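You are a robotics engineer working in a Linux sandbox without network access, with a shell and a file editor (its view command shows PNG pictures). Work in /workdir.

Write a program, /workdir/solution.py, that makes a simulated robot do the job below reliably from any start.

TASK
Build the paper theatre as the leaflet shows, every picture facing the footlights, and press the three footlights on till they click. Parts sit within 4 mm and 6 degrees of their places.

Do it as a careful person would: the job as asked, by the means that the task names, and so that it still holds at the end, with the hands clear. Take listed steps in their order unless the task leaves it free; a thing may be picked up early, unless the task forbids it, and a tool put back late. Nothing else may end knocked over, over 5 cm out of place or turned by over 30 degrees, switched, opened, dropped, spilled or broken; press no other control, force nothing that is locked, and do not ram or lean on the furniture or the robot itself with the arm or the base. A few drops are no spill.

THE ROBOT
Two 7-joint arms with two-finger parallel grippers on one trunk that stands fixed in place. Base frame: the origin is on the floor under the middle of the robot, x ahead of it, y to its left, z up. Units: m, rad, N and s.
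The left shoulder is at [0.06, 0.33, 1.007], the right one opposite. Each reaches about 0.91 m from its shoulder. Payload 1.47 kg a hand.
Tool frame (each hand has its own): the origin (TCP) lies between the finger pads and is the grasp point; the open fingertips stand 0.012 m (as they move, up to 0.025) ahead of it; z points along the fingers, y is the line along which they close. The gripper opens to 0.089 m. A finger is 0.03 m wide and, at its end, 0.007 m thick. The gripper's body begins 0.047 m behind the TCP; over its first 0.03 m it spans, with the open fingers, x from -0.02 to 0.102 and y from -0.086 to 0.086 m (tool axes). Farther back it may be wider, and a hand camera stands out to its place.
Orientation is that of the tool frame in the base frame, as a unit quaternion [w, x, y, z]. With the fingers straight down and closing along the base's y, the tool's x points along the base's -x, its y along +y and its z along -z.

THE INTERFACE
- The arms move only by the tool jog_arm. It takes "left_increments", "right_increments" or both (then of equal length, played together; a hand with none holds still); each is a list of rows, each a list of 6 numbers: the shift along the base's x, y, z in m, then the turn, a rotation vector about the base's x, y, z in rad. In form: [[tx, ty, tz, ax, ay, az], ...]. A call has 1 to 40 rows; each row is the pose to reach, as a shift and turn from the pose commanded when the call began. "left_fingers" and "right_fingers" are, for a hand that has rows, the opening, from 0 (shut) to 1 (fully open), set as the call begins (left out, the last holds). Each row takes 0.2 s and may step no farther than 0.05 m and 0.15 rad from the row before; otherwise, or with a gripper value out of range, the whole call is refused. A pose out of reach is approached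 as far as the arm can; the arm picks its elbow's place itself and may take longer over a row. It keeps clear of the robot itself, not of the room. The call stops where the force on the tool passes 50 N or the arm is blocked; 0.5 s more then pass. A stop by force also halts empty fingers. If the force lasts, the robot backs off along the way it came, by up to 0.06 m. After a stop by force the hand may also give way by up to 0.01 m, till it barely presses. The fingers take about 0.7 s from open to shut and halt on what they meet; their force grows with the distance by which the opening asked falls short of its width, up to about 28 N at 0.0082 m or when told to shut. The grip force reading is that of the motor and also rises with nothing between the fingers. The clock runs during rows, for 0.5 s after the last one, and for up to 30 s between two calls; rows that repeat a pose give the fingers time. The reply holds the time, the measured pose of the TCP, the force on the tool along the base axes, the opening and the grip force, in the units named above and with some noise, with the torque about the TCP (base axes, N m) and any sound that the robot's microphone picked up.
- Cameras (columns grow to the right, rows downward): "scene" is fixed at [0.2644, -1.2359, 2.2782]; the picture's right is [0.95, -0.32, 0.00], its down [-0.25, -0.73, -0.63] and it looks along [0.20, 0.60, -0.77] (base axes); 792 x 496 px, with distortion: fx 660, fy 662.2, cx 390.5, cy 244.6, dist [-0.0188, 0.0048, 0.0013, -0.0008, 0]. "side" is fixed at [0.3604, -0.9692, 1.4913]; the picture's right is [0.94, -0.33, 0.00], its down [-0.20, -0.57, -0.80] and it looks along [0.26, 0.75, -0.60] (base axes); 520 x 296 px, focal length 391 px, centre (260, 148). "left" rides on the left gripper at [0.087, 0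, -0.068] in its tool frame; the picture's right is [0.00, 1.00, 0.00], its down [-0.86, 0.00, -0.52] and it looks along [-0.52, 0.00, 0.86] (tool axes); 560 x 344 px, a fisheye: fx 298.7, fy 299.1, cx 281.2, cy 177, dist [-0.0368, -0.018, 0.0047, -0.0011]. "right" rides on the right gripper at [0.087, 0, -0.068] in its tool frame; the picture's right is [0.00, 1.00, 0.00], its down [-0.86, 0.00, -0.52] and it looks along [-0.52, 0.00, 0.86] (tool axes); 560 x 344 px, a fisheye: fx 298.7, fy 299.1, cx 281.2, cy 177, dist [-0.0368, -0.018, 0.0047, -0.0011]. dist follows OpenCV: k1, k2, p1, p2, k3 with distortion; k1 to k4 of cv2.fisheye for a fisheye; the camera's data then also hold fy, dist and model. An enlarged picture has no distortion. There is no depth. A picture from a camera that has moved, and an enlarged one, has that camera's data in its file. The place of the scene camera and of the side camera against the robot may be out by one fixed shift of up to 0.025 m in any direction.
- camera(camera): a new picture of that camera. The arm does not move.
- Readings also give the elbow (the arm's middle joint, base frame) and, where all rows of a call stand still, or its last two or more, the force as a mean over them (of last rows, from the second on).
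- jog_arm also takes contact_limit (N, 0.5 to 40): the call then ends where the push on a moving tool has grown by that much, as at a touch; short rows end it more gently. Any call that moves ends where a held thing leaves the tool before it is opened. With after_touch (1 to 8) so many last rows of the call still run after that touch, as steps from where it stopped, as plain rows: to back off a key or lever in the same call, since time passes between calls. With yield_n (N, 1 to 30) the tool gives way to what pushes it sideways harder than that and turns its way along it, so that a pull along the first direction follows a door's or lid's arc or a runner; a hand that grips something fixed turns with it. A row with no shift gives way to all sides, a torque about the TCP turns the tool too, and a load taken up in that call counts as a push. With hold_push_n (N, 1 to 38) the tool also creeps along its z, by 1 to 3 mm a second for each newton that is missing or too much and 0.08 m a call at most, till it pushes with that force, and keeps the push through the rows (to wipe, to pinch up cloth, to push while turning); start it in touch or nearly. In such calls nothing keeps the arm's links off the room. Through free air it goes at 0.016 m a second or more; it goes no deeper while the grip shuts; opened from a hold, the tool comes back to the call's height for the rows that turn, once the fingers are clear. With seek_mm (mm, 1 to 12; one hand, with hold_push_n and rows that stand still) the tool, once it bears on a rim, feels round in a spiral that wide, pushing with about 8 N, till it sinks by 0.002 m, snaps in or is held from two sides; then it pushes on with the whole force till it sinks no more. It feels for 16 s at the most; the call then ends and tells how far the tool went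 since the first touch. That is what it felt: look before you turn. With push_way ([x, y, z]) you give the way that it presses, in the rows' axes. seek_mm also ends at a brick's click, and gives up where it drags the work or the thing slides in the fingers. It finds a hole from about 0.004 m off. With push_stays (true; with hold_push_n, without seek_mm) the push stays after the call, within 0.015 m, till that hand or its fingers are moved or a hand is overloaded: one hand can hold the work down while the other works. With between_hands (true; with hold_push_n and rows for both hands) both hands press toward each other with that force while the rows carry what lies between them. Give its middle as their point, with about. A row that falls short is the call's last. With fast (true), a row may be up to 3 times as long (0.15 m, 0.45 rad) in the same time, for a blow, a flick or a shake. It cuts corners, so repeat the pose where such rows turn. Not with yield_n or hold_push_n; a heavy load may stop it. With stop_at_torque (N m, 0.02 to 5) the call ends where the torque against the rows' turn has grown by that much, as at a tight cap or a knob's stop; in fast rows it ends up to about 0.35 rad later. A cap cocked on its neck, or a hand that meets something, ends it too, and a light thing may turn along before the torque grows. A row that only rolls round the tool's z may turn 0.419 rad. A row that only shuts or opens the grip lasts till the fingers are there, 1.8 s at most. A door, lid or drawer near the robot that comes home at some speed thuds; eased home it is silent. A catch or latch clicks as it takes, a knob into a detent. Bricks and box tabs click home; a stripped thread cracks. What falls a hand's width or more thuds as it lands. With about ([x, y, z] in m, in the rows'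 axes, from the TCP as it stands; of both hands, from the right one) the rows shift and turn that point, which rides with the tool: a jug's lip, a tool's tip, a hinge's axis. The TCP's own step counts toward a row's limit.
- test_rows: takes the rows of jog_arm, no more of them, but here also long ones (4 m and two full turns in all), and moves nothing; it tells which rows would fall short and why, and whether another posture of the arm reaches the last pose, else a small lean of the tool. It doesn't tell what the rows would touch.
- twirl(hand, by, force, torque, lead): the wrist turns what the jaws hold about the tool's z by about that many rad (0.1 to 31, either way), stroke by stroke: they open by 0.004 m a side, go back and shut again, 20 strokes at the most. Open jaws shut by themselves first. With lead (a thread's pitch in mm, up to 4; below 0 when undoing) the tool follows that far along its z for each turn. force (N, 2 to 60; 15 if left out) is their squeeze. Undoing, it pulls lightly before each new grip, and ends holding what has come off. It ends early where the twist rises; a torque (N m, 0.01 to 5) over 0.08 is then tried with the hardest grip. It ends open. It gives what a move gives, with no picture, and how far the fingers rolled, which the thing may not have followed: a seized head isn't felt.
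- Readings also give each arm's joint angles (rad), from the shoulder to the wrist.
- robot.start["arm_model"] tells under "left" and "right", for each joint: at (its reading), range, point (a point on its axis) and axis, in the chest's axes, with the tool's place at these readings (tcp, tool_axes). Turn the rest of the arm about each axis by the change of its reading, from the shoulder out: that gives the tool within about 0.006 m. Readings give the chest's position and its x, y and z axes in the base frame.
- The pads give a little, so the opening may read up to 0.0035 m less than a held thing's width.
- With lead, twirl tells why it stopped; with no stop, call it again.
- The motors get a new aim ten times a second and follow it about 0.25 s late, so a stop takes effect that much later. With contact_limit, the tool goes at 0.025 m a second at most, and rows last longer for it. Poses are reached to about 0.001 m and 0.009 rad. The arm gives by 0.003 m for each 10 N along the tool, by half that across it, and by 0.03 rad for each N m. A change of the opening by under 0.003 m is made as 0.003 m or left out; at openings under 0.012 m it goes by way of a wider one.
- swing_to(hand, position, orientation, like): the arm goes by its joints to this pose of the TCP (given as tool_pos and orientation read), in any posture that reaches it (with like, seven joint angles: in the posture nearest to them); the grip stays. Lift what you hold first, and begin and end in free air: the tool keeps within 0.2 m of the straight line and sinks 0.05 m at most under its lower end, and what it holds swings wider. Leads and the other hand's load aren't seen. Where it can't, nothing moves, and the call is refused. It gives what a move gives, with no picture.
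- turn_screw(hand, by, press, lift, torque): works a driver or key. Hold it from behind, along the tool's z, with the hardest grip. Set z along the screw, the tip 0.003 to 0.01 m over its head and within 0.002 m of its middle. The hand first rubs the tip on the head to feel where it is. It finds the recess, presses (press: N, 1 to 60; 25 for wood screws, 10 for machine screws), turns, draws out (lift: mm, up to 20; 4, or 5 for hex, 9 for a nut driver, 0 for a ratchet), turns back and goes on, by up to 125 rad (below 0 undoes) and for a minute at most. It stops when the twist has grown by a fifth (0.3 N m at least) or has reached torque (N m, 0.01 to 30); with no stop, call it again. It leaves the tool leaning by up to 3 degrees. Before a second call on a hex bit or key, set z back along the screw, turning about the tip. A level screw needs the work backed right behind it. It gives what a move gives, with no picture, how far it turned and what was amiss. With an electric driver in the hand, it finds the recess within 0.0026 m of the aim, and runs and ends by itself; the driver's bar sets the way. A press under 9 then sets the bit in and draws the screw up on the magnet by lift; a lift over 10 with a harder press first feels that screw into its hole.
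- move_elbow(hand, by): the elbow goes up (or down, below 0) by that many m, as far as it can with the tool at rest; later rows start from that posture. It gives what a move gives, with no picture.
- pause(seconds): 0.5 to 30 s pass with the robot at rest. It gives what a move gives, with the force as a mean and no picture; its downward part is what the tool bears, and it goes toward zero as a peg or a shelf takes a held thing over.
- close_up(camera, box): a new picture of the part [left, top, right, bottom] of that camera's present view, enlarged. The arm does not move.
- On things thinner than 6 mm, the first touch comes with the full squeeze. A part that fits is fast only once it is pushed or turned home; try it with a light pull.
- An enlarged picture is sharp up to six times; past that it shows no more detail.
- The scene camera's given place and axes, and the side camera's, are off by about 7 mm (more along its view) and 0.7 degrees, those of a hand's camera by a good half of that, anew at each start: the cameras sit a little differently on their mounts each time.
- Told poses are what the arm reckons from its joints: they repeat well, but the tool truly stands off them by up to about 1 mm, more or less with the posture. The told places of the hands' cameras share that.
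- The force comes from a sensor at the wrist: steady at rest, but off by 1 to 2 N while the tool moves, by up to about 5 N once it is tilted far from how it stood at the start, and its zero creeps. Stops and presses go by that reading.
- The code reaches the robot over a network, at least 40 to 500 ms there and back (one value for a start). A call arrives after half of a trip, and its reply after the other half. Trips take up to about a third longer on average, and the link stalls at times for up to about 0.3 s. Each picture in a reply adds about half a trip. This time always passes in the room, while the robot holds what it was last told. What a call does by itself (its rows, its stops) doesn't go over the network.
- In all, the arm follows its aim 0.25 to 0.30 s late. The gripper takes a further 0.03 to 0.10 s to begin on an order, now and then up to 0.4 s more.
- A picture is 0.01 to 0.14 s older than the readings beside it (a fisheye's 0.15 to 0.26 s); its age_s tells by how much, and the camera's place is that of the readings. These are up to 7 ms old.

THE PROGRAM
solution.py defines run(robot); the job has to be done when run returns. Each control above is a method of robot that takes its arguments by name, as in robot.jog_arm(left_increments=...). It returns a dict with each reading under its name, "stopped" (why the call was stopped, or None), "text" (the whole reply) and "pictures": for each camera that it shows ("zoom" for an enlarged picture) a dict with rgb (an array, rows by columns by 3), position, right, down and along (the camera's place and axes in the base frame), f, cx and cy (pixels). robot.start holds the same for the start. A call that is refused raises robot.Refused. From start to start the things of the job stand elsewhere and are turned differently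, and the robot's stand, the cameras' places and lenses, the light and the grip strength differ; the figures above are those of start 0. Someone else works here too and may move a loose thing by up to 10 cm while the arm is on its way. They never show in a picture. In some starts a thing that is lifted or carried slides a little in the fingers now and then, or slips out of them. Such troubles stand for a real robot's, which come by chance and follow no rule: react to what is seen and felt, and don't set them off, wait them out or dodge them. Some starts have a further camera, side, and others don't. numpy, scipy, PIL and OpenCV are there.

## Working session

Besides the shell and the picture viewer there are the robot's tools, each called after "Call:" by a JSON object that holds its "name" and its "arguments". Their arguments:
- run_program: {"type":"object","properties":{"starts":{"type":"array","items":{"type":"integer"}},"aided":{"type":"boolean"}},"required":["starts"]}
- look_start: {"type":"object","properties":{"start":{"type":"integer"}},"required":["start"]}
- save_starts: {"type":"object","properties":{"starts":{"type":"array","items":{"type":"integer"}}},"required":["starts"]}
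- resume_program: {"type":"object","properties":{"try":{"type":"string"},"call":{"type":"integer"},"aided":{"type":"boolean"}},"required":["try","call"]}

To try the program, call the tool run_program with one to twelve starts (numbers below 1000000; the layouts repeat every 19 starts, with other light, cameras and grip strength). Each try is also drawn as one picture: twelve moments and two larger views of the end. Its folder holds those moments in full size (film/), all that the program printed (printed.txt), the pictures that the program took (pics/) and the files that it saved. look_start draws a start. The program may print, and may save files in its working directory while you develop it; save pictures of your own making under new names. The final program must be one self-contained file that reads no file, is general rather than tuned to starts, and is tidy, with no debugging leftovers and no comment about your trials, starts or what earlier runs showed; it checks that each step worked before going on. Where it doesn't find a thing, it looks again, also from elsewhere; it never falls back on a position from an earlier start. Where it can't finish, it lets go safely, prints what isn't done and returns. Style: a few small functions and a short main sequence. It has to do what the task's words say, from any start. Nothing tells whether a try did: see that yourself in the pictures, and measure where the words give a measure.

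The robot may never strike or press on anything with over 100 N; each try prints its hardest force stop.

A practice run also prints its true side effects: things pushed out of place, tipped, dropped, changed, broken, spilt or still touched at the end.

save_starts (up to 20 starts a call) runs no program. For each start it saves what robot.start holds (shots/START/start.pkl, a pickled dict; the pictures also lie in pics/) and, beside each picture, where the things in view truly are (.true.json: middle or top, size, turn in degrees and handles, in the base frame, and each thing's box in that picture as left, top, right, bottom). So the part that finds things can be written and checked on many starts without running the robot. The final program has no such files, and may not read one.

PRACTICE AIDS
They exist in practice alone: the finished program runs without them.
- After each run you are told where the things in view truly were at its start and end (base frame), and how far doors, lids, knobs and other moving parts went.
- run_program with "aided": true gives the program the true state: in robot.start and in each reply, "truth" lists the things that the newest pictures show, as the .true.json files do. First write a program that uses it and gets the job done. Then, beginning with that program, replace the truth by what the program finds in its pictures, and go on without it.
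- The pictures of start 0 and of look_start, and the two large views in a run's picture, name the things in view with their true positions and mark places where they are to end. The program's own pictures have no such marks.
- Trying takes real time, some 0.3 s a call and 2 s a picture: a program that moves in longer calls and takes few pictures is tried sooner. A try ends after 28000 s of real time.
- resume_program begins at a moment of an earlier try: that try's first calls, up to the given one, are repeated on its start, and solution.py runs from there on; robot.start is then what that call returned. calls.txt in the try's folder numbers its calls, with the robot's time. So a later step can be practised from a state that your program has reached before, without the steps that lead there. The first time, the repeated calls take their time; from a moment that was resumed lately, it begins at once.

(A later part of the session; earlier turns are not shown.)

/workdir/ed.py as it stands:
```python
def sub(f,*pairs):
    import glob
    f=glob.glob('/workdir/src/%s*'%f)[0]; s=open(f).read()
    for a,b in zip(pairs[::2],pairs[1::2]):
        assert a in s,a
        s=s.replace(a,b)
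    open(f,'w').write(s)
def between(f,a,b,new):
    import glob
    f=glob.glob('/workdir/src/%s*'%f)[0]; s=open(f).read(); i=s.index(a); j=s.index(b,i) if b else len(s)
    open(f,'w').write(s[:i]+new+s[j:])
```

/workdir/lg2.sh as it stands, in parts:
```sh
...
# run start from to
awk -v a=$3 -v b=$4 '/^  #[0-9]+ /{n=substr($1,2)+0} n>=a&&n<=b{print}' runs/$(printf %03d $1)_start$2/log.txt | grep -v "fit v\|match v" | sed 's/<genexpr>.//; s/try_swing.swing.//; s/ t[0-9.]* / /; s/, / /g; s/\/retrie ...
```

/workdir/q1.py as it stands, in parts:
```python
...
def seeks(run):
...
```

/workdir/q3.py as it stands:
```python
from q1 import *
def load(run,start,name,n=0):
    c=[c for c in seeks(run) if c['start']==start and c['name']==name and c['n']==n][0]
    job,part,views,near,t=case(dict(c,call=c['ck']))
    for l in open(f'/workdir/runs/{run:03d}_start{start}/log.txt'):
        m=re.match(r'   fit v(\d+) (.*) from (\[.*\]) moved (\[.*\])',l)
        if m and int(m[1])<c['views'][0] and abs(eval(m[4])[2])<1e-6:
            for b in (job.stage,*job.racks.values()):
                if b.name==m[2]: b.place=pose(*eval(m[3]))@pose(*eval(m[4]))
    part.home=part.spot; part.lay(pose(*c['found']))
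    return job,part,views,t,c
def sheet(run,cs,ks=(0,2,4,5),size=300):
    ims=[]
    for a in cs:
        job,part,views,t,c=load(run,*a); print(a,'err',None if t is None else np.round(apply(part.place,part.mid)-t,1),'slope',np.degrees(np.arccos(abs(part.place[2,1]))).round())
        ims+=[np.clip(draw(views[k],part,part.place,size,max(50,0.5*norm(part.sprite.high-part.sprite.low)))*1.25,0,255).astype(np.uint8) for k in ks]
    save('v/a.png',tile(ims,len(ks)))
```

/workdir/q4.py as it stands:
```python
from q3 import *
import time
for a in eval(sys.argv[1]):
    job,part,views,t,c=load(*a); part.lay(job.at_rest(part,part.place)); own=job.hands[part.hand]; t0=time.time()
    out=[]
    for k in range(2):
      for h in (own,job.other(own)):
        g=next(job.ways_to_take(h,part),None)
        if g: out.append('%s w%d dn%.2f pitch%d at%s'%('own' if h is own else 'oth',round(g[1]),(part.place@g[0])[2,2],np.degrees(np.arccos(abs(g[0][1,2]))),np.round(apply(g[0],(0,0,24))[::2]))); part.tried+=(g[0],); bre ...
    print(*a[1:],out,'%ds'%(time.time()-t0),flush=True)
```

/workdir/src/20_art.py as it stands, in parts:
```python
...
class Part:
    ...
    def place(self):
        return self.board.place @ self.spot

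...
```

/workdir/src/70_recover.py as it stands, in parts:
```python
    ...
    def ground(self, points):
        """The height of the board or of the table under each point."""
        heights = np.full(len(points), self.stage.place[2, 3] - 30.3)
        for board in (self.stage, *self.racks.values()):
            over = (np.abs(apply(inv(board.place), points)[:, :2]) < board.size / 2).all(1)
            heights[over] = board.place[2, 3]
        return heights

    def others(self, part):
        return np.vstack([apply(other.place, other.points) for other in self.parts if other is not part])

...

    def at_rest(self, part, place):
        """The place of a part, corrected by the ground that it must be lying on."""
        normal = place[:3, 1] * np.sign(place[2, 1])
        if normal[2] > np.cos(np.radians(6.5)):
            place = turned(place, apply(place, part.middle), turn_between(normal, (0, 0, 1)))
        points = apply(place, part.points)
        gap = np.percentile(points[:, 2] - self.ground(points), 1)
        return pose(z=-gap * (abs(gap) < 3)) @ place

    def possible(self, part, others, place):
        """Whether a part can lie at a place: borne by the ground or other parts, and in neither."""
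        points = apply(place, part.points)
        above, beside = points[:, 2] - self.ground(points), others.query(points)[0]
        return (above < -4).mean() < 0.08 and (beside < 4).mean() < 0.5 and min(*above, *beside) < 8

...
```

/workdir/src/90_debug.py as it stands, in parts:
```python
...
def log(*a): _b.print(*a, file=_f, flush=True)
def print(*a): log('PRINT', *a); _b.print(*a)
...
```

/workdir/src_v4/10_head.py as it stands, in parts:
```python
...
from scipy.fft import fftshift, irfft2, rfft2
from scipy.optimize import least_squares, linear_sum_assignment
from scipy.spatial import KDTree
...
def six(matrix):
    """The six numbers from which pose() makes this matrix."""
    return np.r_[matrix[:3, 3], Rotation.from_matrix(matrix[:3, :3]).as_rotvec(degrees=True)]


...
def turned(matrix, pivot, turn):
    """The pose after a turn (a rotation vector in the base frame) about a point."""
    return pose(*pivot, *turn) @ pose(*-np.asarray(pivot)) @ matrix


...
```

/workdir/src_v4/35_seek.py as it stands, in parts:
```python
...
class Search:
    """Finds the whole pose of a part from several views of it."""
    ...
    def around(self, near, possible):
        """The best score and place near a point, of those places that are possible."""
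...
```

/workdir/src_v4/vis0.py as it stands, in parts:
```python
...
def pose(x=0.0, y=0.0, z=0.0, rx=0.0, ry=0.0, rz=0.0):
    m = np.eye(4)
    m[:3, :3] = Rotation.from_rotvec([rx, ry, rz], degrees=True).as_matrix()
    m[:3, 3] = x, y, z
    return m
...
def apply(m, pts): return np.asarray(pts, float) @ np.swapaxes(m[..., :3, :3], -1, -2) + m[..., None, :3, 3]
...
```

```bash
cd /workdir && python3 tab.py 54 | sed 's/<[^>]*>//g; s/! stands [^!]*//g; s/\[[0-9]*, [0-9, ]*\] //g; s/stopped in row [0-9]* (\([a-z]*\) hand): the held thing left[^!]*/LEFT-\1 /g; s/! over \([a-z]*\)[^!]*/>\1 /g; s/! met[^!]*//g; s/! T:dropped//; s/  */ /g' | grep -e '^---' -e 'T:' | cut -c1-620
```

```text
--- 0 (L0)
--- 11 (L11)
 cottage 86: ! T:LEFT-right 
 toadstool 485: ! T:LEFT-right 
 left pillar 550: ! drop 561 [-136 -2 174] ! seek 0.48 [557 79 786 -77 -72 -57] ! seek 0.19 [554 78 783 -77 -11 -4] ! seek 0.36 [560 108 775 13 88 3] ! seek 0.29 [626 8 831 28 -85 123] ! take left [ 33 0 74 -127 -0 127] 3 down -0.98 ! T:the fingers missed the left pillar ! seek 0.47 [556 79 786 -77 -71 -58] ! seek 0.16 [685 124 776 -10 -4 -87] ! seek 0.37 [559 107 777 12 90 4] ! seek 0.3 [626 12 836 31 -89 119] ! take left [ 33 -0 74 -127 -0 127] 3 down -0.98 ! T:the fingers missed the left pillar ! seek 0.48 [556 80 786 -77 -72 -57] ! seek 0.29 [555 80 787 -72 -51 -52] ! seek 0.37 [561 109 774 12 89 3] ! seek 0.
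--- 13 (L13)
 beam 612: ! T:the fingers missed the beam ! seek 0.51 [ 589 -494 758 -8 9 -90] ! take right [ 8 -0 33 0 180 0] 16 down -0.98 H 0.54 -6.5,0.0,0.5 r0.0 PORTAL 0.7,0.7 r0.0
--- 15 (L15)
--- 16 (L16)
 right pine 141: ! drop 152 [374 169 156] ! seek 0.81 [ 748 -488 742 -60 -76 62] ! take right [ -5 -24 37 -95 58 -12] 67 down -0.57 ! T:the fingers missed the right pine ! seek 0.82 [ 748 -485 742 -58 -78 65] ! take right [ 0 -22 41 -55 -123 -111] 69 down -0.84 ! T:the fingers missed the right pine ! seek 0.81 [ 746 -486 742 -60 -75 62] ! take right [ -5 -28 84 -77 -121 -94] 30 down -0.74 ! T:the fingers missed the right pine ! GAVE UP the right pine could not be put in
 left fern 413: ! drop 424 [-246 40 174] ! seek 0.56 [569 226 779 -63 -64 -70] ! seek 0.53 [568 226 779 -63 -63 -72] ! seek 0.5 [573 21 805 59 69 -42] ! seek 0.22 [ 552 -166 767 7 -125 126] ! take left [ 29 0 -4 -0 -90 -0] 3 down -0.99 ! T:LEFT-left ! seek 0.55 [568 227 779 -67 -62 -74] ! seek 0.51 [568 227 779 -65 -62 -75] ! seek 0.49 [573 21 805 57 65 -38] ! seek 0.35 [576 13 793 41 50 -46] ! take left [ 29 -0 -4 0 -90 0] 3 down -0.99 >right 
--- 18 (L18)
 left fern 382: ! T:LEFT-left ! seek 0.79 [ 673 213 760 -23 116 -119] ! take left [ 7 -18 10 -0 127 127] 49 down -1.0 ! pivot 87 0.64 [0.49, -0.28, -0.16, -0.32, -1.38, -0.55] >right 
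--- 2 (L2)
 right pine 129: ! drop 140 [380 156 161] ! seek 0.62 [ 691 -607 763 101 -22 -35] ! take right [ 1 20 42 53 -32 74] 41 down -0.93 ! pivot 45 0.21 [-0.34, -1.94, -1.0, -0.86, 7.33, -2.92] >left ! T:the right pine is no longer in the fingers ! seek 0.54 [ 721 -180 741 2 -122 -122] ! seek 0.51 [ 630 -595 759 3 -111 119] ! seek 0.48 [ 492 -300 771 12 -118 105] ! seek 0.7 [ 722 -180 741 1 -121 -122] ! take right [ -0 19 38 69 69 -69] 40 down -1.0 ! pivot 75 0.47 [-0.69, -0.18, 0.49, 0.05, -0.84, 0.21] >left ! slide next 10.5
 toadstool 540: ! T:LEFT-right ! seek 0.77 [ 615 -483 761 -92 10 -6] ! take right [ -0 -18 10 -90 -0 0] 47 down -1.0 ! pivot 125 0.56 [-0.09, -0.88, 0.37, -0.56, 0.26, 0.46] >left ! slide next 9.799999999999999
--- 3 (L3)
 left pillar 548: ! T:LEFT-left ! seek 0.75 [643 65 763 80 -39 -25] ! take left [ 1 24 49 69 -69 69] 34 down -0.98 ! T:LEFT-left ! seek 0.75 [641 68 765 79 -44 -20] ! take left [ -3 25 63 86 -55 39] 42 down -0.97 ! T:LEFT-left ! seek 0.75 [645 66 762 80 -37 -27] ! take left [ -1 24 61 61 -41 70] 37 down -0.88 ! pivot 147 0.5 [0.42, -1.03, 0.04, 0.97, 2.78, -4.33] >right ! T:the left pillar is no longer in the fingers ! GAVE UP the left pillar could not be put in ! Gave up: end of the drop experiment Not put in: left pillar, right pillar, beam, crest, left footlight, middle real 3277 cpu 531
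--- 4 (L4)
--- 5 (L5)
 cottage 108: ! drop 119 [162 49 174] ! seek 0.86 [ 666 -286 769 10 110 -114] ! take right [ 3 -13 21 7 106 111] 71 down -0.99 ! T:the fingers missed the cottage ! seek 0.85 [ 666 -288 761 -10 124 -123] ! take right [ 9 -15 11 -42 -101 -101] 63 down -1.0 ! pivot 50 0.53 [-0.58, -1.11, 1.69, 0.33, 2.57, -0.35] >left 
 left oak 339: ! drop 350 [288 181 160] ! seek 0.56 [ 750 -386 800 83 -86 -59] ! seek 0.56 [ 750 -386 800 82 -86 -59] ! seek 0.32 [657 -87 821 -90 -90 56] ! seek 0.29 [ 641 -68 827 116 -3 -127] ! take right [ -5 19 36 52 52 -78] 17 down -1.0 ! T:LEFT-right ! seek 0.29 [ 697 -486 796 -98 -61 -66] ! seek 0.24 [ 757 -272 875 40 164 -29] ! seek 0.32 [657 -89 822 -88 -90 55] ! seek 0.29 [ 641 -66 828 115 -6 -131] ! T:the left oak was not found ! seek 0.3 [ 869 -333 751 7 70 -37] ! seek 0.26 [ 630 -242 805 -72 16 20] ! seek 0.32 [657 -88 822 -90 -90 54] ! seek 0.28 [ 657 -87 849 -105 -93 27] ! T:the left oak was not fo
--- 7 (L7)
 deer 166: ! drop 177 [-168 30 175] ! seek 0.52 [725 196 846 80 64 -86] ! seek 0.44 [636 172 781 -63 -69 -67] ! seek 0.49 [ 723 177 869 -123 -120 20] ! seek 0.33 [643 -26 834 128 112 -22] ! take left [-32 -0 73 -0 120 0] 3 down -0.87 ! T:the fingers missed the deer ! seek 0.47 [724 188 867 118 107 -50] ! seek 0.45 [636 172 781 -63 -70 -67] ! seek 0.43 [724 143 828 -21 -57 -86] ! seek 0.32 [644 -25 833 128 111 -26] ! take left [ -12 -4 -27 -45 -13 -171] 3 down -0.99 ! T:the fingers missed the deer ! seek 0.46 [723 186 868 117 108 -47] ! seek 0.46 [ 722 182 825 44 35 -100] ! seek 0.42 [717 138 849 -45 -81 -82] ! se
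 fox 511: GRIP 0.5,1.1,20.0 ! T:the hand did not get down to the fox ! seek 0.36 [642 172 779 -86 -37 -51] ! seek 0.37 [653 66 860 103 112 -60] ! seek 0.37 [625 14 854 -14 -81 -53] ! seek 0.26 [ 648 -11 825 -135 -104 41] ! T:the fox was not found ! seek 0.36 [642 172 779 -87 -37 -51] ! seek 0.4 [658 65 858 125 106 -51] ! seek 0.38 [625 15 853 -23 -84 -56] ! seek 0.0 [616 58 847 43 66 -91] ! take left [ 8 -0 -25 -23 -1 -178] 3 down -0.92 ! T:the fingers missed the fox ! seek 0.34 [643 172 778 -86 -37 -52] ! seek 0.36 [643 172 779 -86 -37 -52] ! seek 0.37 [624 13 855 -16 -83 -53] ! seek 0.26 [ 649 -11 824 -135 -99 
 right fern 813: ! drop 824 [344 52 170] ! seek 0.62 [ 634 -458 775 -121 -125 -8] ! take right [ -6 0 -25 -23 -0 178] 3 down -0.99 ! T:LEFT-right ! seek 0.64 [ 633 -461 775 -121 -125 -9] ! take right [ -6 -0 -25 -23 -0 178] 3 down -0.99 >left 
--- 9 (L9)
```

```bash
cd /workdir && grep -n "NOTE take" runs/054_start3/log.txt | cut -c1-100; awk '/=====.*left pillar/{f=1} f' runs/054_start3/log.txt | grep -v "fit v\|match v" | grep -e 'take' -e 'TEXT' -e 'meet' -e PRINT | sed 's/<genexpr>.//; s/try_swing.swing.//; s/ t[0-9.]* / /; s/, / /g; s/\/retrieve//; s/ q \[.*\]//' | cut -c1-150 | awk 'NR<=80' | grep -v 'gap [0-9.]* 0\.[0-9] *$' 
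```

```text
265:NOTE take left [  0.  22.  42.  77. -77.  64.] 40 down -0.9
534:NOTE take left [ 14.   0. -22.  -0.  -0.   0.] 3 down -0.99
767:NOTE take left [  1.  24.  49.  69. -69.  69.] 34 down -0.98
822:NOTE take left [ -3.  25.  63.  86. -55.  39.] 42 down -0.97
875:NOTE take left [ -1.  24.  61.  61. -41.  70.] 37 down -0.88
     TEXT heard: thud | stopped in row 3 (left hand): the held thing left the tool; the commanded pose is now the measured one
PRINT Trouble with the left pillar: stopped in row 3 (left hand): the held thing left the tool; the commanded pose is now the measured one
  #559 r hands_up/take_stock n9 at [413.2 -252.6 1069.9] e [-0.4 -0.1 -0.0 -0.0 -0.0 0.0] F [-0.7 0.3 -0.1] gap 0.0 22.5 
  #560 swing r park/hands_up/take_stock 
  #561 swing l park/hands_up/take_stock 
  #563 view 117 l guesses/find/take_stock (344 560)
  #565 view 118 l find/take_stock (560 560)
  #567 view 119 l still_there/take_stock (560 560)
  #568 swing l park/take_stock 
  #591 swing l take 
NOTE take left [  1.  24.  49.  69. -69.  69.] 34 down -0.98
  #595 l take n33 at [609.7 31.6 787.7] e [0.3 1.5 4.9 -0.2 0.3 -0.0] F [-0.4 0.8 0.5] gap 45.9 0.3 stopped in row 31 
  #605 l fingers/shut/take n2 at [609.9 31.3 788.8] e [0.1 -0.1 1.0 -0.2 -0.1 0.0] F [-1.0 0.9 2.2] gap 33.7 2.0 
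  #607 l fingers/shut/take n2 at [610.3 31.0 790.2] e [0.6 -0.4 2.2 -0.1 -0.3 -0.1] F [-0.2 0.5 3.7] gap 29.6 2.2 
  #609 l fingers/shut/take n2 at [609.6 31.8 789.6] e [-0.2 0.4 0.8 -0.1 -0.1 0.0] F [-1.0 1.3 3.3] gap 31.1 3.2 
  #611 l fingers/shut/take n2 at [609.6 31.7 789.9] e [-0.1 0.1 0.8 0.1 -0.1 0.1] F [-1.4 1.4 4.6] gap 30.0 4.2 
  #612 l take n9 at [609.4 31.7 796.9] e [-0.2 0.0 -15.0 -0.1 0.0 -0.1] F [0.0 0.7 -0.2] gap 28.5 0.1 stopped in row 4 (
     TEXT stopped in row 4 (left hand): the held thing left the tool; the commanded pose is now the measured one
PRINT Trouble with the left pillar: stopped in row 4 (left hand): the held thing left the tool; the commanded pose is now the measured one
  #614 swing r park/hands_up/take_stock 
  #615 swing l park/hands_up/take_stock 
  #617 view 127 l guesses/find/take_stock (344 560)
  #619 view 128 l find/take_stock (560 560)
  #621 view 129 l still_there/take_stock (560 560)
  #622 swing l park/take_stock 
  #645 swing l take 
NOTE take left [ -3.  25.  63.  86. -55.  39.] 42 down -0.97
  #649 l take n33 at [592.3 26.1 788.8] e [-1.0 -0.6 5.7 0.0 0.2 0.1] F [0.2 0.1 0.4] gap 54.0 0.4 stopped in row 29 
  #655 l fingers/shut/take n2 at [591.1 26.4 789.0] e [-0.6 0.1 0.0 -0.1 0.1 -0.1] F [-0.4 0.6 2.4] gap 44.0 1.0 
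  #659 l fingers/shut/take n2 at [591.2 26.4 789.1] e [-0.5 -0.2 0.1 0.0 -0.1 -0.2] F [-1.0 1.8 3.8] gap 41.1 1.1 
  #661 l fingers/shut/take n2 at [590.8 26.3 789.5] e [-0.7 -0.2 0.5 -0.1 0.1 -0.1] F [-1.2 0.6 2.0] gap 40.3 1.9 
  #663 l fingers/shut/take n2 at [591.5 26.0 789.3] e [0.0 -0.4 0.2 -0.0 0.0 -0.1] F [-1.4 1.3 3.2] gap 40.7 5.5 
  #664 l take n9 at [591.7 25.8 796.0] e [0.2 -0.2 -15.3 -0.0 -0.0 0.0] F [0.5 0.5 -0.2] gap 38.1 0.0 stopped in row 4 (
     TEXT stopped in row 4 (left hand): the held thing left the tool; the commanded pose is now the measured one
PRINT Trouble with the left pillar: stopped in row 4 (left hand): the held thing left the tool; the commanded pose is now the measured one
  #666 swing r park/hands_up/take_stock 
  #667 swing l park/hands_up/take_stock 
  #669 view 137 l guesses/find/take_stock (344 560)
  #671 view 138 l find/take_stock (560 560)
  #673 view 139 l still_there/take_stock (560 560)
  #674 swing l park/take_stock 
  #697 swing l take 
NOTE take left [ -1.  24.  61.  61. -41.  70.] 37 down -0.88
```

```bash
cd /workdir && python3 - <<'E'
from q3 import *
sheet(54,[(3,'left pillar'),(16,'right pine'),(11,'left pillar'),(7,'deer'),(5,'left oak')],size=280)
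E
```

```text
(3, 'left pillar') err [ 0.3  0.1 -0.7] slope 10.0
(16, 'right pine') err [0.  0.3 0.6] slope 11.0
(11, 'left pillar') err [ -1.8 102.4  -1. ] slope 83.0
(7, 'deer') err [ 83.3 -26.3  65.2] slope 85.0
(5, 'left oak') err [ 0.7 -1.1  0.4] slope 21.0
```

View /workdir/v/a.png

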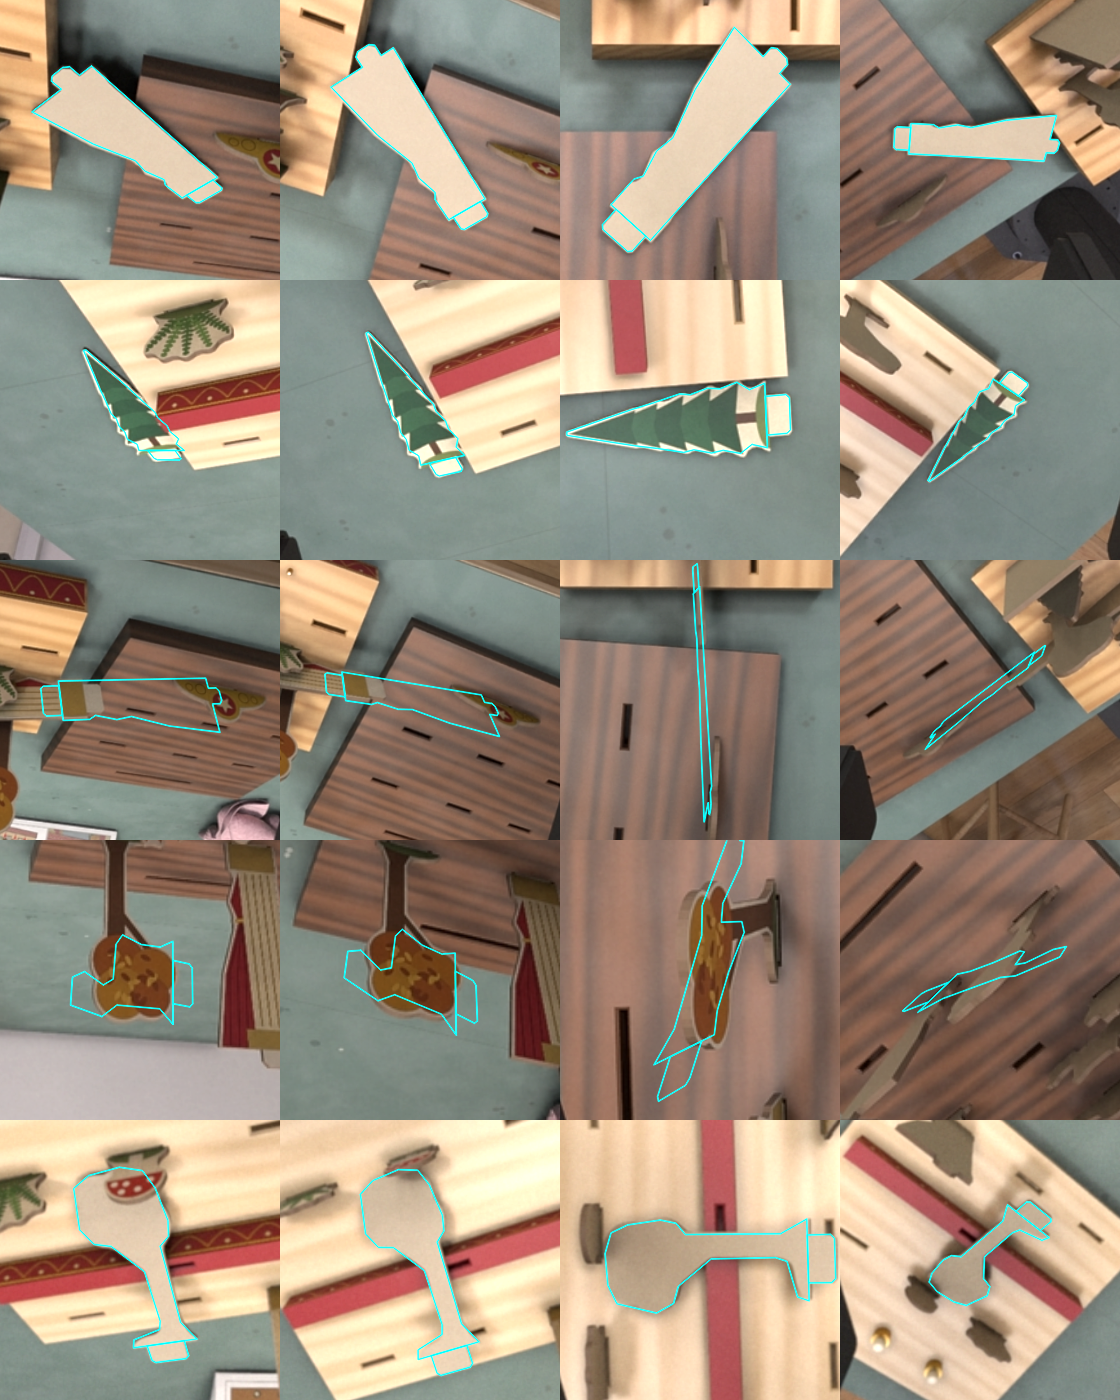

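```bash
cd /workdir && awk '/=====.*left oak/{f=1} /NOTE take/&&f{g=1} g' runs/054_start5/log.txt | grep -v "fit v\|match v" | sed 's/<genexpr>.//; s/try_swing.swing.//; s/ t[0-9.]* / /; s/, / /g; s/\/retrieve//; s/ q \[.*\]//' | cut -c1-150 | head -28 | grep -v 'shut.*gap [0-9.]* 0\.[0-9] *$'; cat cases.py | head -50
```

```text
NOTE take right [ -5.  19.  36.  52.  52. -78.] 17 down -1.0
  #442 r take n3 at [710.7 -378.6 955.1] e [-0.5 -0.1 0.2 0.0 0.1 0.1] F [0.5 0.0 0.3] gap 29.2 0.0 
  #443 r take n5 at [710.3 -378.8 828.7] e [-0.9 -0.3 0.6 0.0 0.1 0.1] F [0.3 0.1 0.1] gap 29.2 0.0 
  #444 r take n33 at [710.8 -378.9 804.4] e [0.5 -0.1 4.3 0.0 0.1 0.1] F [0.2 0.2 0.8] gap 29.2 0.0 stopped in row 31 
  #456 r fingers/shut/take n2 at [709.5 -378.8 805.2] e [-0.1 0.1 0.4 -0.1 0.0 -0.1] F [0.2 0.8 1.7] gap 15.1 1.7 
  #458 r fingers/shut/take n2 at [710.3 -378.9 805.0] e [0.5 0.0 0.2 0.1 -0.0 -0.0] F [0.4 0.8 1.2] gap 14.9 4.4 
  #459 r take n9 at [710.0 -378.4 812.2] e [-0.3 0.5 -14.8 0.0 -0.0 0.0] F [0.4 0.1 0.1] gap 13.2 0.6 stopped in row 4 (
     TEXT stopped in row 4 (right hand): the held thing left the tool; the commanded pose is now the measured one
PRINT Trouble with the left oak: stopped in row 4 (right hand): the held thing left the tool; the commanded pose is now the measured one
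  #460 r hands_up/take_stock n17 at [710.2 -378.8 1070.8] e [0.2 -0.4 0.9 -0.1 -0.0 -0.0] F [0.4 0.2 0.7] gap 13.2 0.4 
  #461 swing r park/hands_up/take_stock 
  #462 swing l park/hands_up/take_stock 
  #463 r aim/guesses/find/take_stock n9 at [559.2 -314.1 1053.4] e [0.8 0.7 -0.6 -0.4 0.2 0.0] F [0.5 -0.1 0.1] gap 88.8 0.0 
     TEXT heard: thud
  #464 view 99 r guesses/find/take_stock (344 560)
  #465 r aim/find/take_stock n17 at [668.5 -407.3 1006.8] e [0.3 -0.6 -0.0 -0.1 0.3 -0.0] F [0.6 0.5 0.5] gap 88.8 0.0 
from dev import *
from sol import *
import re,os
NM={'backdrop':'night sky','left pillar':'left curtain','right pillar':'right curtain','crest':'star','left oak':'left oak','right oak':'right oak'}
class Fake:
    Refused=KeyError
    def __init__(s,n): s.start=pickle.load(open(f'/workdir/shots/{n%19}/start.pkl','rb'))
def job_at(run,start,call):
    job=Job(Fake(start)); fs={int(f.split('ck')[-1][:-4]):f for f in glob.glob(f'/workdir/runs/{run:03d}_start{start}/ck*.pkl')}
    d=pickle.load(open(fs[max(k for k in fs if k<=call)],'rb')); boards=[job.stage,*job.racks.values(),job.beam]
    job.clear=d['clear']
    for b,(b.place,b.holes) in zip(boards,d['boards']): pass
    for p,(k,p.spot,p.tilt) in zip(job.parts,d['spots']): p.board=boards[k]
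    return job
def listing(runs):
    out=[]
    for d in drops(32): out.append(dict(run=32,start=d['start'],name=d['name'],views=d['views'],near=d['c'],d=d))
    for run in runs:
        for f in sorted(glob.glob(f'/workdir/runs/{run:03d}_*/log.txt')):
            start=int(f.split('start')[1].split('/')[0]); drop=None
            for l in open(f):
                if l.startswith('====='): name=' '.join(l.split()[1:-1])
                if l.startswith('NOTE drop'): drop=int(l.split()[2]),[float(x) for x in l.split('[')[1].strip(']\n').split()]
                if l.startswith('NOTE seek') and drop:
                    out.append(dict(run=run,start=start,name=name,views=eval(re.search(r'\[.*?\]',l)[0]),call=drop[0],at=drop[1])); drop=None
    return out
def case(c):
    if 'd' in c:
        d=c['d']; job=Job(Fake(c['start'])); job.stage.place=d['stage']
        for k in job.racks: job.racks[k].place=d['racks'][k]
        for p in job.parts:
            if p.name in d['lost']: p.spot=pose(z=-700)
            elif p.name not in d['todo']: p.board,p.spot=job.stage,pose(*p.slot)
            elif type(p) is Card: p.spot=pose(*d['todo'][p.name])
        near=c['near'].copy()
    else:
        job=job_at(c['run'],c['start'],c['call']); near=apply(job.stage.place,c['at'])
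    near[2]=job.stage.place[2,3]
    part=[p for p in job.parts if p.name==c['name']][0]; views=[V(c['run'],c['start'],n) for n in c['views']]
    m=(part.sprite.low+part.sprite.high)/2; part.mid=np.array([m[0],0,m[1]])
    n=NM.get(c['name'],c['name'].split()[-1]); T=[np.array(x['centre'])*1000 for v in views for x in v.d['truth'] or [] if x['name'].startswith(n)]
    twins=[apply(p.place,part.mid) for p in job.parts if p is not part and p.name.split()[-1]==n]
    T=[t for t in T if all(norm(t-w)>12 for w in twins)]
    return job,part,views,near,(min(T,key=lambda t:norm(t-near)) if T else None)
def draw(v,card,p,size=200,span=70):
    im=v.picture['rgb'].copy()
    y=card.width/2*np.sign(apply(inv(p),v.camera[:3,3])[1])
    c=v.pixels(apply(p,card.middle)); k=size/(2*span*1.6)
    im=cv2.warpAffine(im,np.array([[k,0,size/2-k*c[0]],[0,k,size/2-k*c[1]]]),(size,size))
    for _,q in card.shapes()[:2]:
```

```bash
cd /workdir && python3 - <<'E' 2>&1 | tail -40 | cut -c1-150
from q3 import *
import cProfile,pstats
job,part,views,t,c=load(54,16,'right pine')
near=np.array([*t[:2],770.])
o=job.others(part)
pr=cProfile.Profile(); pr.enable()
s=Search(part,views,o); r=s.around(near,S.partial(job.possible,part,S.KDTree(o)))
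pr.disable(); print(r[0],six(r[1]).round())
pstats.Stats(pr).sort_stats('cumtime').print_stats(22)
E
```

```text
0.8139706488414248 [ 748. -488.  742.  -59.  -76.   61.]
         5427593 function calls (5396911 primitive calls) in 55.690 seconds

   Ordered by: cumulative time
   List reduced from 260 to 22 due to restriction <22>

   ncalls  tottime  percall  cumtime  percall filename:lineno(function)
        1    0.001    0.001   55.482   55.482 <string>:586(around)
     1247    0.194    0.000   37.774    0.030 <string>:548(scores)
     8023    5.168    0.001   37.196    0.005 <string>:499(likeness)
        3    0.001    0.000   30.318   10.106 <string>:588(best_of)
      221    0.130    0.001   29.981    0.136 <string>:560(refine)
      198    0.051    0.000   25.160    0.127 <string>:574(guesses)
 30695/23    0.025    0.000   17.066    0.742 {built-in method builtins.sorted}
     7668    3.525    0.000   16.722    0.002 <string>:514(sightings)
     8035    1.250    0.000   15.981    0.002 <string>:476(at)
      192    0.001    0.000    8.281    0.043 <string>:557(best)
    24069    7.677    0.000    7.677    0.000 <string>:508(<genexpr>)
     8041    5.247    0.001    7.522    0.001 <string>:344(pixels)
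   120899    6.435    0.000    6.435    0.000 {method 'reduce' of 'numpy.ufunc' objects}
    32092    0.099    0.000    5.250    0.000 <string>:509(<genexpr>)
    24069    5.097    0.000    5.097    0.000 {built-in method numpy._core._multiarray_umath.c_einsum}
```

```bash
cd /workdir; grep -l -i "buckl\|spoil" runs/*/printed.txt runs/*/*.txt 2>/dev/null | head; ls runs/054_start3 | grep -v "pkl"
```

```text
calls.txt
film
film.png
log.txt
pics
printed.txt
solution.py
```

```bash
cd /workdir && python3 - <<'E'
import glob,re
# all edge grips in recent runs: width, final gap/force, then gap/force after the lift
for f in sorted(glob.glob('/workdir/runs/05[2-4]_*/log.txt')):
    cur=None
    for l in open(f):
        if l.startswith('====='): name=' '.join(l.split()[1:-1])
        if l.startswith('NOTE take'):
            w=int(l.split(']')[1].split()[0]); cur=dict(w=w,s=[],a=[],d=l.split()[-1]) if w>5 and name!='beam' and 'light' not in name else None; continue
        if cur is None: continue
        m=re.search(r'gap ([\d.]+) ([\d.]+)',l)
        if m and 'shut/take' in l: cur['s'].append((float(m[1]),float(m[2])))
        elif m and ' take' in l and cur['s']: cur['a'].append((float(m[1]),float(m[2])))
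        if l.startswith(('PRINT','NOTE met')):
            print(f[14:25].replace('start',''),name,cur['w'],cur['d'],'maxF',max([b for a,b in cur['s']] or [0]),cur['s'][-1:] if cur['a'] else '',cur['a'],'OK' if 'met' in l[:9] else l.split(': ')[1][:32].strip()); cur=None
E
```

```text
052_1/ deer 28 -0.4 maxF 4.2 [(23.2, 4.2)] [(23.2, 4.2), (23.2, 4.2)] the deer is no longer in the fin
052_1/ deer 27 -0.82 maxF 1.6  [] the fingers missed the deer
052_10 toadstool 31 -0.71 maxF 0.2  [] the fingers missed the toadstool
052_10 toadstool 31 -0.71 maxF 0.2  [] the fingers missed the toadstool
052_13 deer 24 -0.99 maxF 0.4  [] the fingers missed the deer
052_13 deer 28 -0.3 maxF 0.2  [] the fingers missed the deer
052_13 left pillar 34 -0.5 maxF 0.3  [] the fingers missed the left pill
052_13 left pillar 24 -0.46 maxF 7.6 [(24.1, 7.6)] [(24.1, 7.8), (24.1, 7.2)] OK
052_3/ right pine 38 -0.82 maxF 1.2  [] the fingers missed the right pin
052_3/ right pine 63 -0.84 maxF 0.2  [] the fingers missed the right pin
052_3/ right oak 18 -0.51 maxF 4.2 [(17.0, 4.2)] [(17.0, 4.5), (17.0, 4.1)] the left arm did not reach its a
052_5/ left pine 45 -0.58 maxF 5.4 [(42.1, 5.4)] [(42.1, 5.0), (42.1, 4.8)] OK
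052_5/ toadstool 31 -0.71 maxF 0.2  [] the fingers missed the toadstool
052_5/ toadstool 31 -0.61 maxF 0.2  [] the fingers missed the toadstool
052_9/ left pine 40 -0.98 maxF 7.8 [(40.7, 7.8)] [(40.7, 8.0), (40.7, 7.9)] OK
053_14 left pillar 36 -0.83 maxF 1.3  [] the fingers missed the left pill
053_14 left pillar 38 -0.82 maxF 5.9 [(31.7, 5.9)] [(28.7, 0.0)] stopped in row 4 (left hand)
053_16 fox 56 -0.92 maxF 1.1  [] the fingers missed the fox
053_16 fox 56 -0.92 maxF 1.6  [] the fingers missed the fox
053_18 cottage 56 -0.98 maxF 4.3 [(56.8, 4.3)] [(56.8, 4.2), (56.8, 3.9)] OK
053_18 deer 50 -1.0 maxF 6.6 [(42.9, 6.6)] [(42.9, 5.6), (40.3, 0.1)] stopped in row 12 (left hand)
053_18 right oak 48 -0.92 maxF 4.9  [] the fingers missed the right oak
053_18 right oak 51 -0.92 maxF 4.2 [(49.2, 4.2)] [(49.2, 3.3), (49.2, 3.6)] OK
053_18 right pillar 34 -0.99 maxF 4.6 [(34.3, 4.6)] [(34.3, 4.9), (34.3, 4.2)] OK
053_2/ hare 35 -1.0 maxF 1.2  [] the fingers missed the hare
053_2/ hare 32 -1.0 maxF 6.9 [(27.2, 6.9)] [(27.2, 6.5), (27.2, 7.0)] OK
053_4/ right pine 36 -0.87 maxF 4.5 [(34.8, 4.5)] [(32.5, 0.1)] stopped in row 4 (right hand)
053_4/ right pine 36 -0.87 maxF 4.2 [(33.2, 4.2)] [(33.2, 4.5), (33.2, 4.2)] OK
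053_4/ fox 33 -0.96 maxF 7.3 [(32.5, 7.3)] [(32.5, 7.9), (32.0, 6.8)] OK
053_6/ deer 66 -0.89 maxF 1.3  [] the fingers missed the deer
053_6/ deer 66 -0.89 maxF 1.1  [] the fingers missed the deer
053_6/ left pillar 34 -0.99 maxF 4.6 [(35.2, 4.6)] [(35.2, 4.7), (35.2, 4.8)] OK
053_7/ right oak 18 -1.0 maxF 8.5 [(14.0, 8.5)] [(14.0, 8.0), (14.0, 8.4)] OK
053_7/ right pillar 36 -0.95 maxF 8.7 [(36.1, 8.7)] [(32.8, 2.3)] stopped in row 7 (right hand)
053_8/ fox 45 -1.0 maxF 4.1 [(46.2, 4.1)] [(46.2, 4.0), (46.2, 4.2)] OK
054_11 left pine 40 -1.0 maxF 11.5 [(40.8, 11.5)] [(40.8, 10.4), (40.8, 11.1)] OK
054_13 cottage 60 -0.98 maxF 4.3 [(60.9, 4.3)] [(60.9, 4.3), (60.9, 4.6)] OK
054_16 right pine 67 -0.57 maxF 0.9  [] the fingers missed the right pin
054_16 right pine 69 -0.84 maxF 1.6  [] the fingers missed the right pin
054_16 right pine 30 -0.74 maxF 0.1  [] the fingers missed the right pin
054_16 right pillar 34 -1.0 maxF 4.3 [(34.9, 4.3)] [(34.9, 3.6), (34.9, 3.9)] OK
054_18 left oak 55 -0.99 maxF 4.4 [(51.2, 4.4)] [(51.2, 4.9), (51.2, 4.1)] OK
054_18 left fern 49 -1.0 maxF 9.2 [(49.2, 9.2)] [(49.2, 9.7), (49.2, 9.1)] OK
054_2/ right pine 41 -0.93 maxF 5.7 [(40.5, 5.7)] [(40.5, 5.3), (40.5, 4.5)] the right pine is no longer in t
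054_2/ right pine 40 -1.0 maxF 4.7 [(40.8, 4.7)] [(40.8, 4.7), (40.8, 4.5)] OK
054_2/ left fern 50 -0.99 maxF 4.1 [(51.3, 4.1)] [(51.3, 5.2), (51.3, 4.4)] OK
054_2/ toadstool 47 -1.0 maxF 4.4 [(46.9, 4.4)] [(46.9, 4.0), (46.9, 4.5)] OK
054_2/ right pillar 34 -1.0 maxF 8.9 [(34.7, 8.9)] [(34.7, 9.2), (34.7, 8.9)] OK
054_3/ left pine 40 -0.9 maxF 4.6 [(40.7, 4.6)] [(40.7, 4.1), (40.7, 4.2)] OK
054_3/ left pillar 34 -0.98 maxF 4.2 [(30.0, 4.2)] [(28.5, 0.1)] stopped in row 4 (left hand)
054_3/ left pillar 42 -0.97 maxF 5.5 [(40.7, 5.5)] [(38.1, 0.0)] stopped in row 4 (left hand)
054_3/ left pillar 37 -0.88 maxF 5.6 [(35.5, 5.6)] [(35.5, 5.5), (35.2, 5.6)] the left pillar is no longer in
054_5/ cottage 71 -0.99 maxF 2.1  [] the fingers missed the cottage
054_5/ cottage 63 -1.0 maxF 8.5 [(62.9, 8.5)] [(62.9, 8.0), (62.9, 8.6)] OK
054_5/ left oak 17 -1.0 maxF 4.4 [(14.9, 4.4)] [(13.2, 0.6)] stopped in row 4 (right hand)
```

```bash
cd /workdir && cp -r src src_v5 && python3 - <<'E'
from ed import *
between('70','    def at_rest(','    def possible(','''    def at_rest(self, part, place):
        """The place of a part, corrected by the ground that it must be lying on. One that lies about
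        level is also tipped till its middle is lowest, since pictures tell little of its slope."""
        middle, points = apply(place, part.middle), apply(place, part.points)
        above, tip = points[:, 2] - self.ground(points), 0.3 * (abs(place[2, 1]) > 0.92)
        x, y, _ = (points - middle)[above > -8].T
        lift, *turn = linprog((1, 0, 0), np.c_[0 * x - 1, -y, x], above[above > -8],
                              bounds=[(None, None), (-tip, tip), (-tip, tip)]).x
        return pose(z=lift) @ turned(place, middle, np.degrees(turn)) if abs(lift) < 2.5 else place

''')
sub('10','least_squares, linear_sum_assignment','least_squares, linear_sum_assignment, linprog')
E
cat ed.py | head -20; cat > q5.py <<'E'
from q3 import *
for run in (53,54):
  for c in seeks(run):
    if c['n']>0 or 'light' in c['name']: continue
    job,part,views,t,c=load(run,c['start'],c['name'])
    p=part.place; q=job.at_rest(part,p)
    if t is None or norm(apply(p,part.mid)-t)>8: continue
    sl=lambda m: round(np.degrees(np.arccos(min(1,abs(m[2,1])))))
    print(run,c['start'],c['name'][-8:],'z%d'%t[2],'s%d>%d'%(sl(p),sl(q)),'e%.1f>%.1f'%((apply(p,part.mid)-t)[2],(apply(q,part.mid)-t)[2]),end=' | ')
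E
python3 q5.py
```

```text
def sub(f,*pairs):
    import glob
    f=glob.glob('/workdir/src/%s*'%f)[0]; s=open(f).read()
    for a,b in zip(pairs[::2],pairs[1::2]):
        assert a in s,a
        s=s.replace(a,b)
    open(f,'w').write(s)
def between(f,a,b,new):
    import glob
    f=glob.glob('/workdir/src/%s*'%f)[0]; s=open(f).read(); i=s.index(a); j=s.index(b,i) if b else len(s)
    open(f,'w').write(s[:i]+new+s[j:])
53 11 eft pine z766 s11>11 e0.3>0.3 | 53 11 oadstool z774 s84>84 e0.7>1.3 | 53 12 left oak z741 s2>0 e0.6>0.4 | 53 14 t pillar z754 s11>14 e0.6>0.5 | 53 15 t pillar z819 s86>86 e-0.1>-0.1 | 53 16 fox z771 s2>0 e0.9>0.3 | 53 17 ght pine z822 s77>77 e-1.5>0.2 | 53 17 fox z780 s87>87 e0.8>2.1 | 53 17 crest z781 s87>87 e-0.5>1.3 | 53 18 cottage z767 s10>9 e0.1>0.1 | 53 18 deer z760 s5>0 e0.9>1.1 | 53 18 ight oak z771 s1>0 e0.6>0.6 | 53 18 t pillar z780 s16>16 e0.4>0.4 | 53 2 hare z771 s3>0 e0.7>0.5 | 53 4 ght pine z767 s11>9 e0.4>0.4 | 53 4 fox z753 s29>29 e1.0>2.7 | 53 4 t pillar z835 s60>60 e0.4>1.0 | 53 6 deer z770 s16>13 e-0.7>-0.0 | 53 6 t pillar z771 s9>8 e-0.1>-0.2 | 53 7 backdrop z823 s84>84 e-2.7>-2.7 | 53 7 ight oak z760 s1>0 e0.2>0.6 | 53 7 t pillar z819 s86>86 e-1.1>-1.1 | 53 8 fox z760 s2>0 e0.2>0.4 | 54 0 backdrop z741 s4>4 e2.2>2.2 | 54 11 eft pine z760 s1>0 e0.2>1.0 | 54 11 fox z766 s88>88 e1.6>2.5 | 54 13 cottage z767 s13>14 e0.5>-0.6 | 54 13 left oak z778 s39>39 e0.0>0.6 | 54 13 hare z771 s83>83 e0.6>0.6 | 54 15 backdrop z760 s0>0 e0.3>1.4 | 54 16 ght pine z741 s11>0 e0.6>0.1 | 54 16 eft fern z781 s89>89 e-0.7>0.2 | 54 16 t pillar z779 s15>15 e-0.2>-0.2 | 54 18 cottage z783 s79>79 e-1.7>0.6 | 54 18 left oak z768 s8>8 e0.3>0.3 | 54 18 eft fern z760 s3>0 e0.2>1.2 | 54 18 hare z771 s83>83 e0.5>0.5 | 54 2 ght pine z753 s16>13 e0.4>0.5 | 54 2 eft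 fern z776 s41>41 e0.4>2.5 | 54 2 oadstool z760 s3>0 e0.6>1.0 | 54 2 t pillar z781 s17>17 e-0.3>-0.3 | 54 3 eft pine z773 s34>34 e-0.6>-0.3 | 54 3 fox z769 s88>88 e2.1>2.1 | 54 3 t pillar z767 s10>17 e-0.7>0.9 | 54 5 cottage z770 s20>20 e0.4>0.4 | 54 5 left oak z782 s21>21 e0.4>0.4 | 54 5 hare z771 s82>82 e0.6>0.6 | 54 7 ght fern z764 s90>90 e0.6>-0.6 | 54 9 backdrop z815 s61>61 e-1.0>-1.0 | 
```

```bash
cd /workdir && python3 - <<'E'
from ed import *
between('70','    def at_rest(','    def possible(','''    def at_rest(self, part, place):
        """Pictures tell little of the slope of a part that lies about level. So it is tipped, on the
        ground that bears it, till its middle is lowest."""
        middle, points = apply(place, part.middle), apply(place, part.points)
        above = points[:, 2] - self.ground(points)
        x, y, _ = (points - middle)[above > -8].T
        lift, *turn = linprog((1, 0, 0), np.c_[0 * x - 1, -y, x], above[above > -8],
                              bounds=[(-9, 9), (-0.3, 0.3), (-0.3, 0.3)]).x
        rested = pose(z=lift) @ turned(place, middle, np.degrees(turn))
        return rested if abs(place[2, 1]) > 0.92 and abs(lift) < 3 else place

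''')
E
python3 q4.py "[(54,16,'right pine'),(54,3,'left pillar'),(54,5,'left oak'),(54,2,'right pine'),(54,5,'cottage'),(53,14,'left pillar'),(53,6,'deer'),(53,16,'fox')]"
```

```text
16 right pine ['own w28 dn-0.56 pitch56 at[ 3. 82.]', 'own w28 dn-0.56 pitch56 at[ 3. 82.]'] 3s
3 left pillar ['own w42 dn-0.97 pitch11 at[-5. 59.]', 'own w51 dn-0.97 pitch11 at[-1. 70.]'] 2s
5 left oak ['own w17 dn-1.00 pitch22 at[-5. 45.]', 'own w17 dn-1.00 pitch22 at[-5. 45.]'] 1s
2 right pine ['own w42 dn-1.00 pitch11 at[ 3. 46.]', 'own w40 dn-0.83 pitch22 at[-0. 36.]'] 1s
5 cottage ['own w71 dn-0.99 pitch22 at[12. 23.]', 'own w70 dn-0.97 pitch11 at[ 2. 22.]'] 2s
14 left pillar ['own w57 dn-0.59 pitch67 at[ 9. 49.]', 'own w71 dn-0.59 pitch67 at[11. 69.]'] 2s
6 deer ['own w46 dn-0.91 pitch11 at[-0.  7.]', 'own w29 dn-0.84 pitch22 at[-6. 29.]'] 2s
16 fox ['own w56 dn-0.98 pitch11 at[ 6. 14.]', 'own w48 dn-0.98 pitch11 at[ 1. 13.]'] 2s
```

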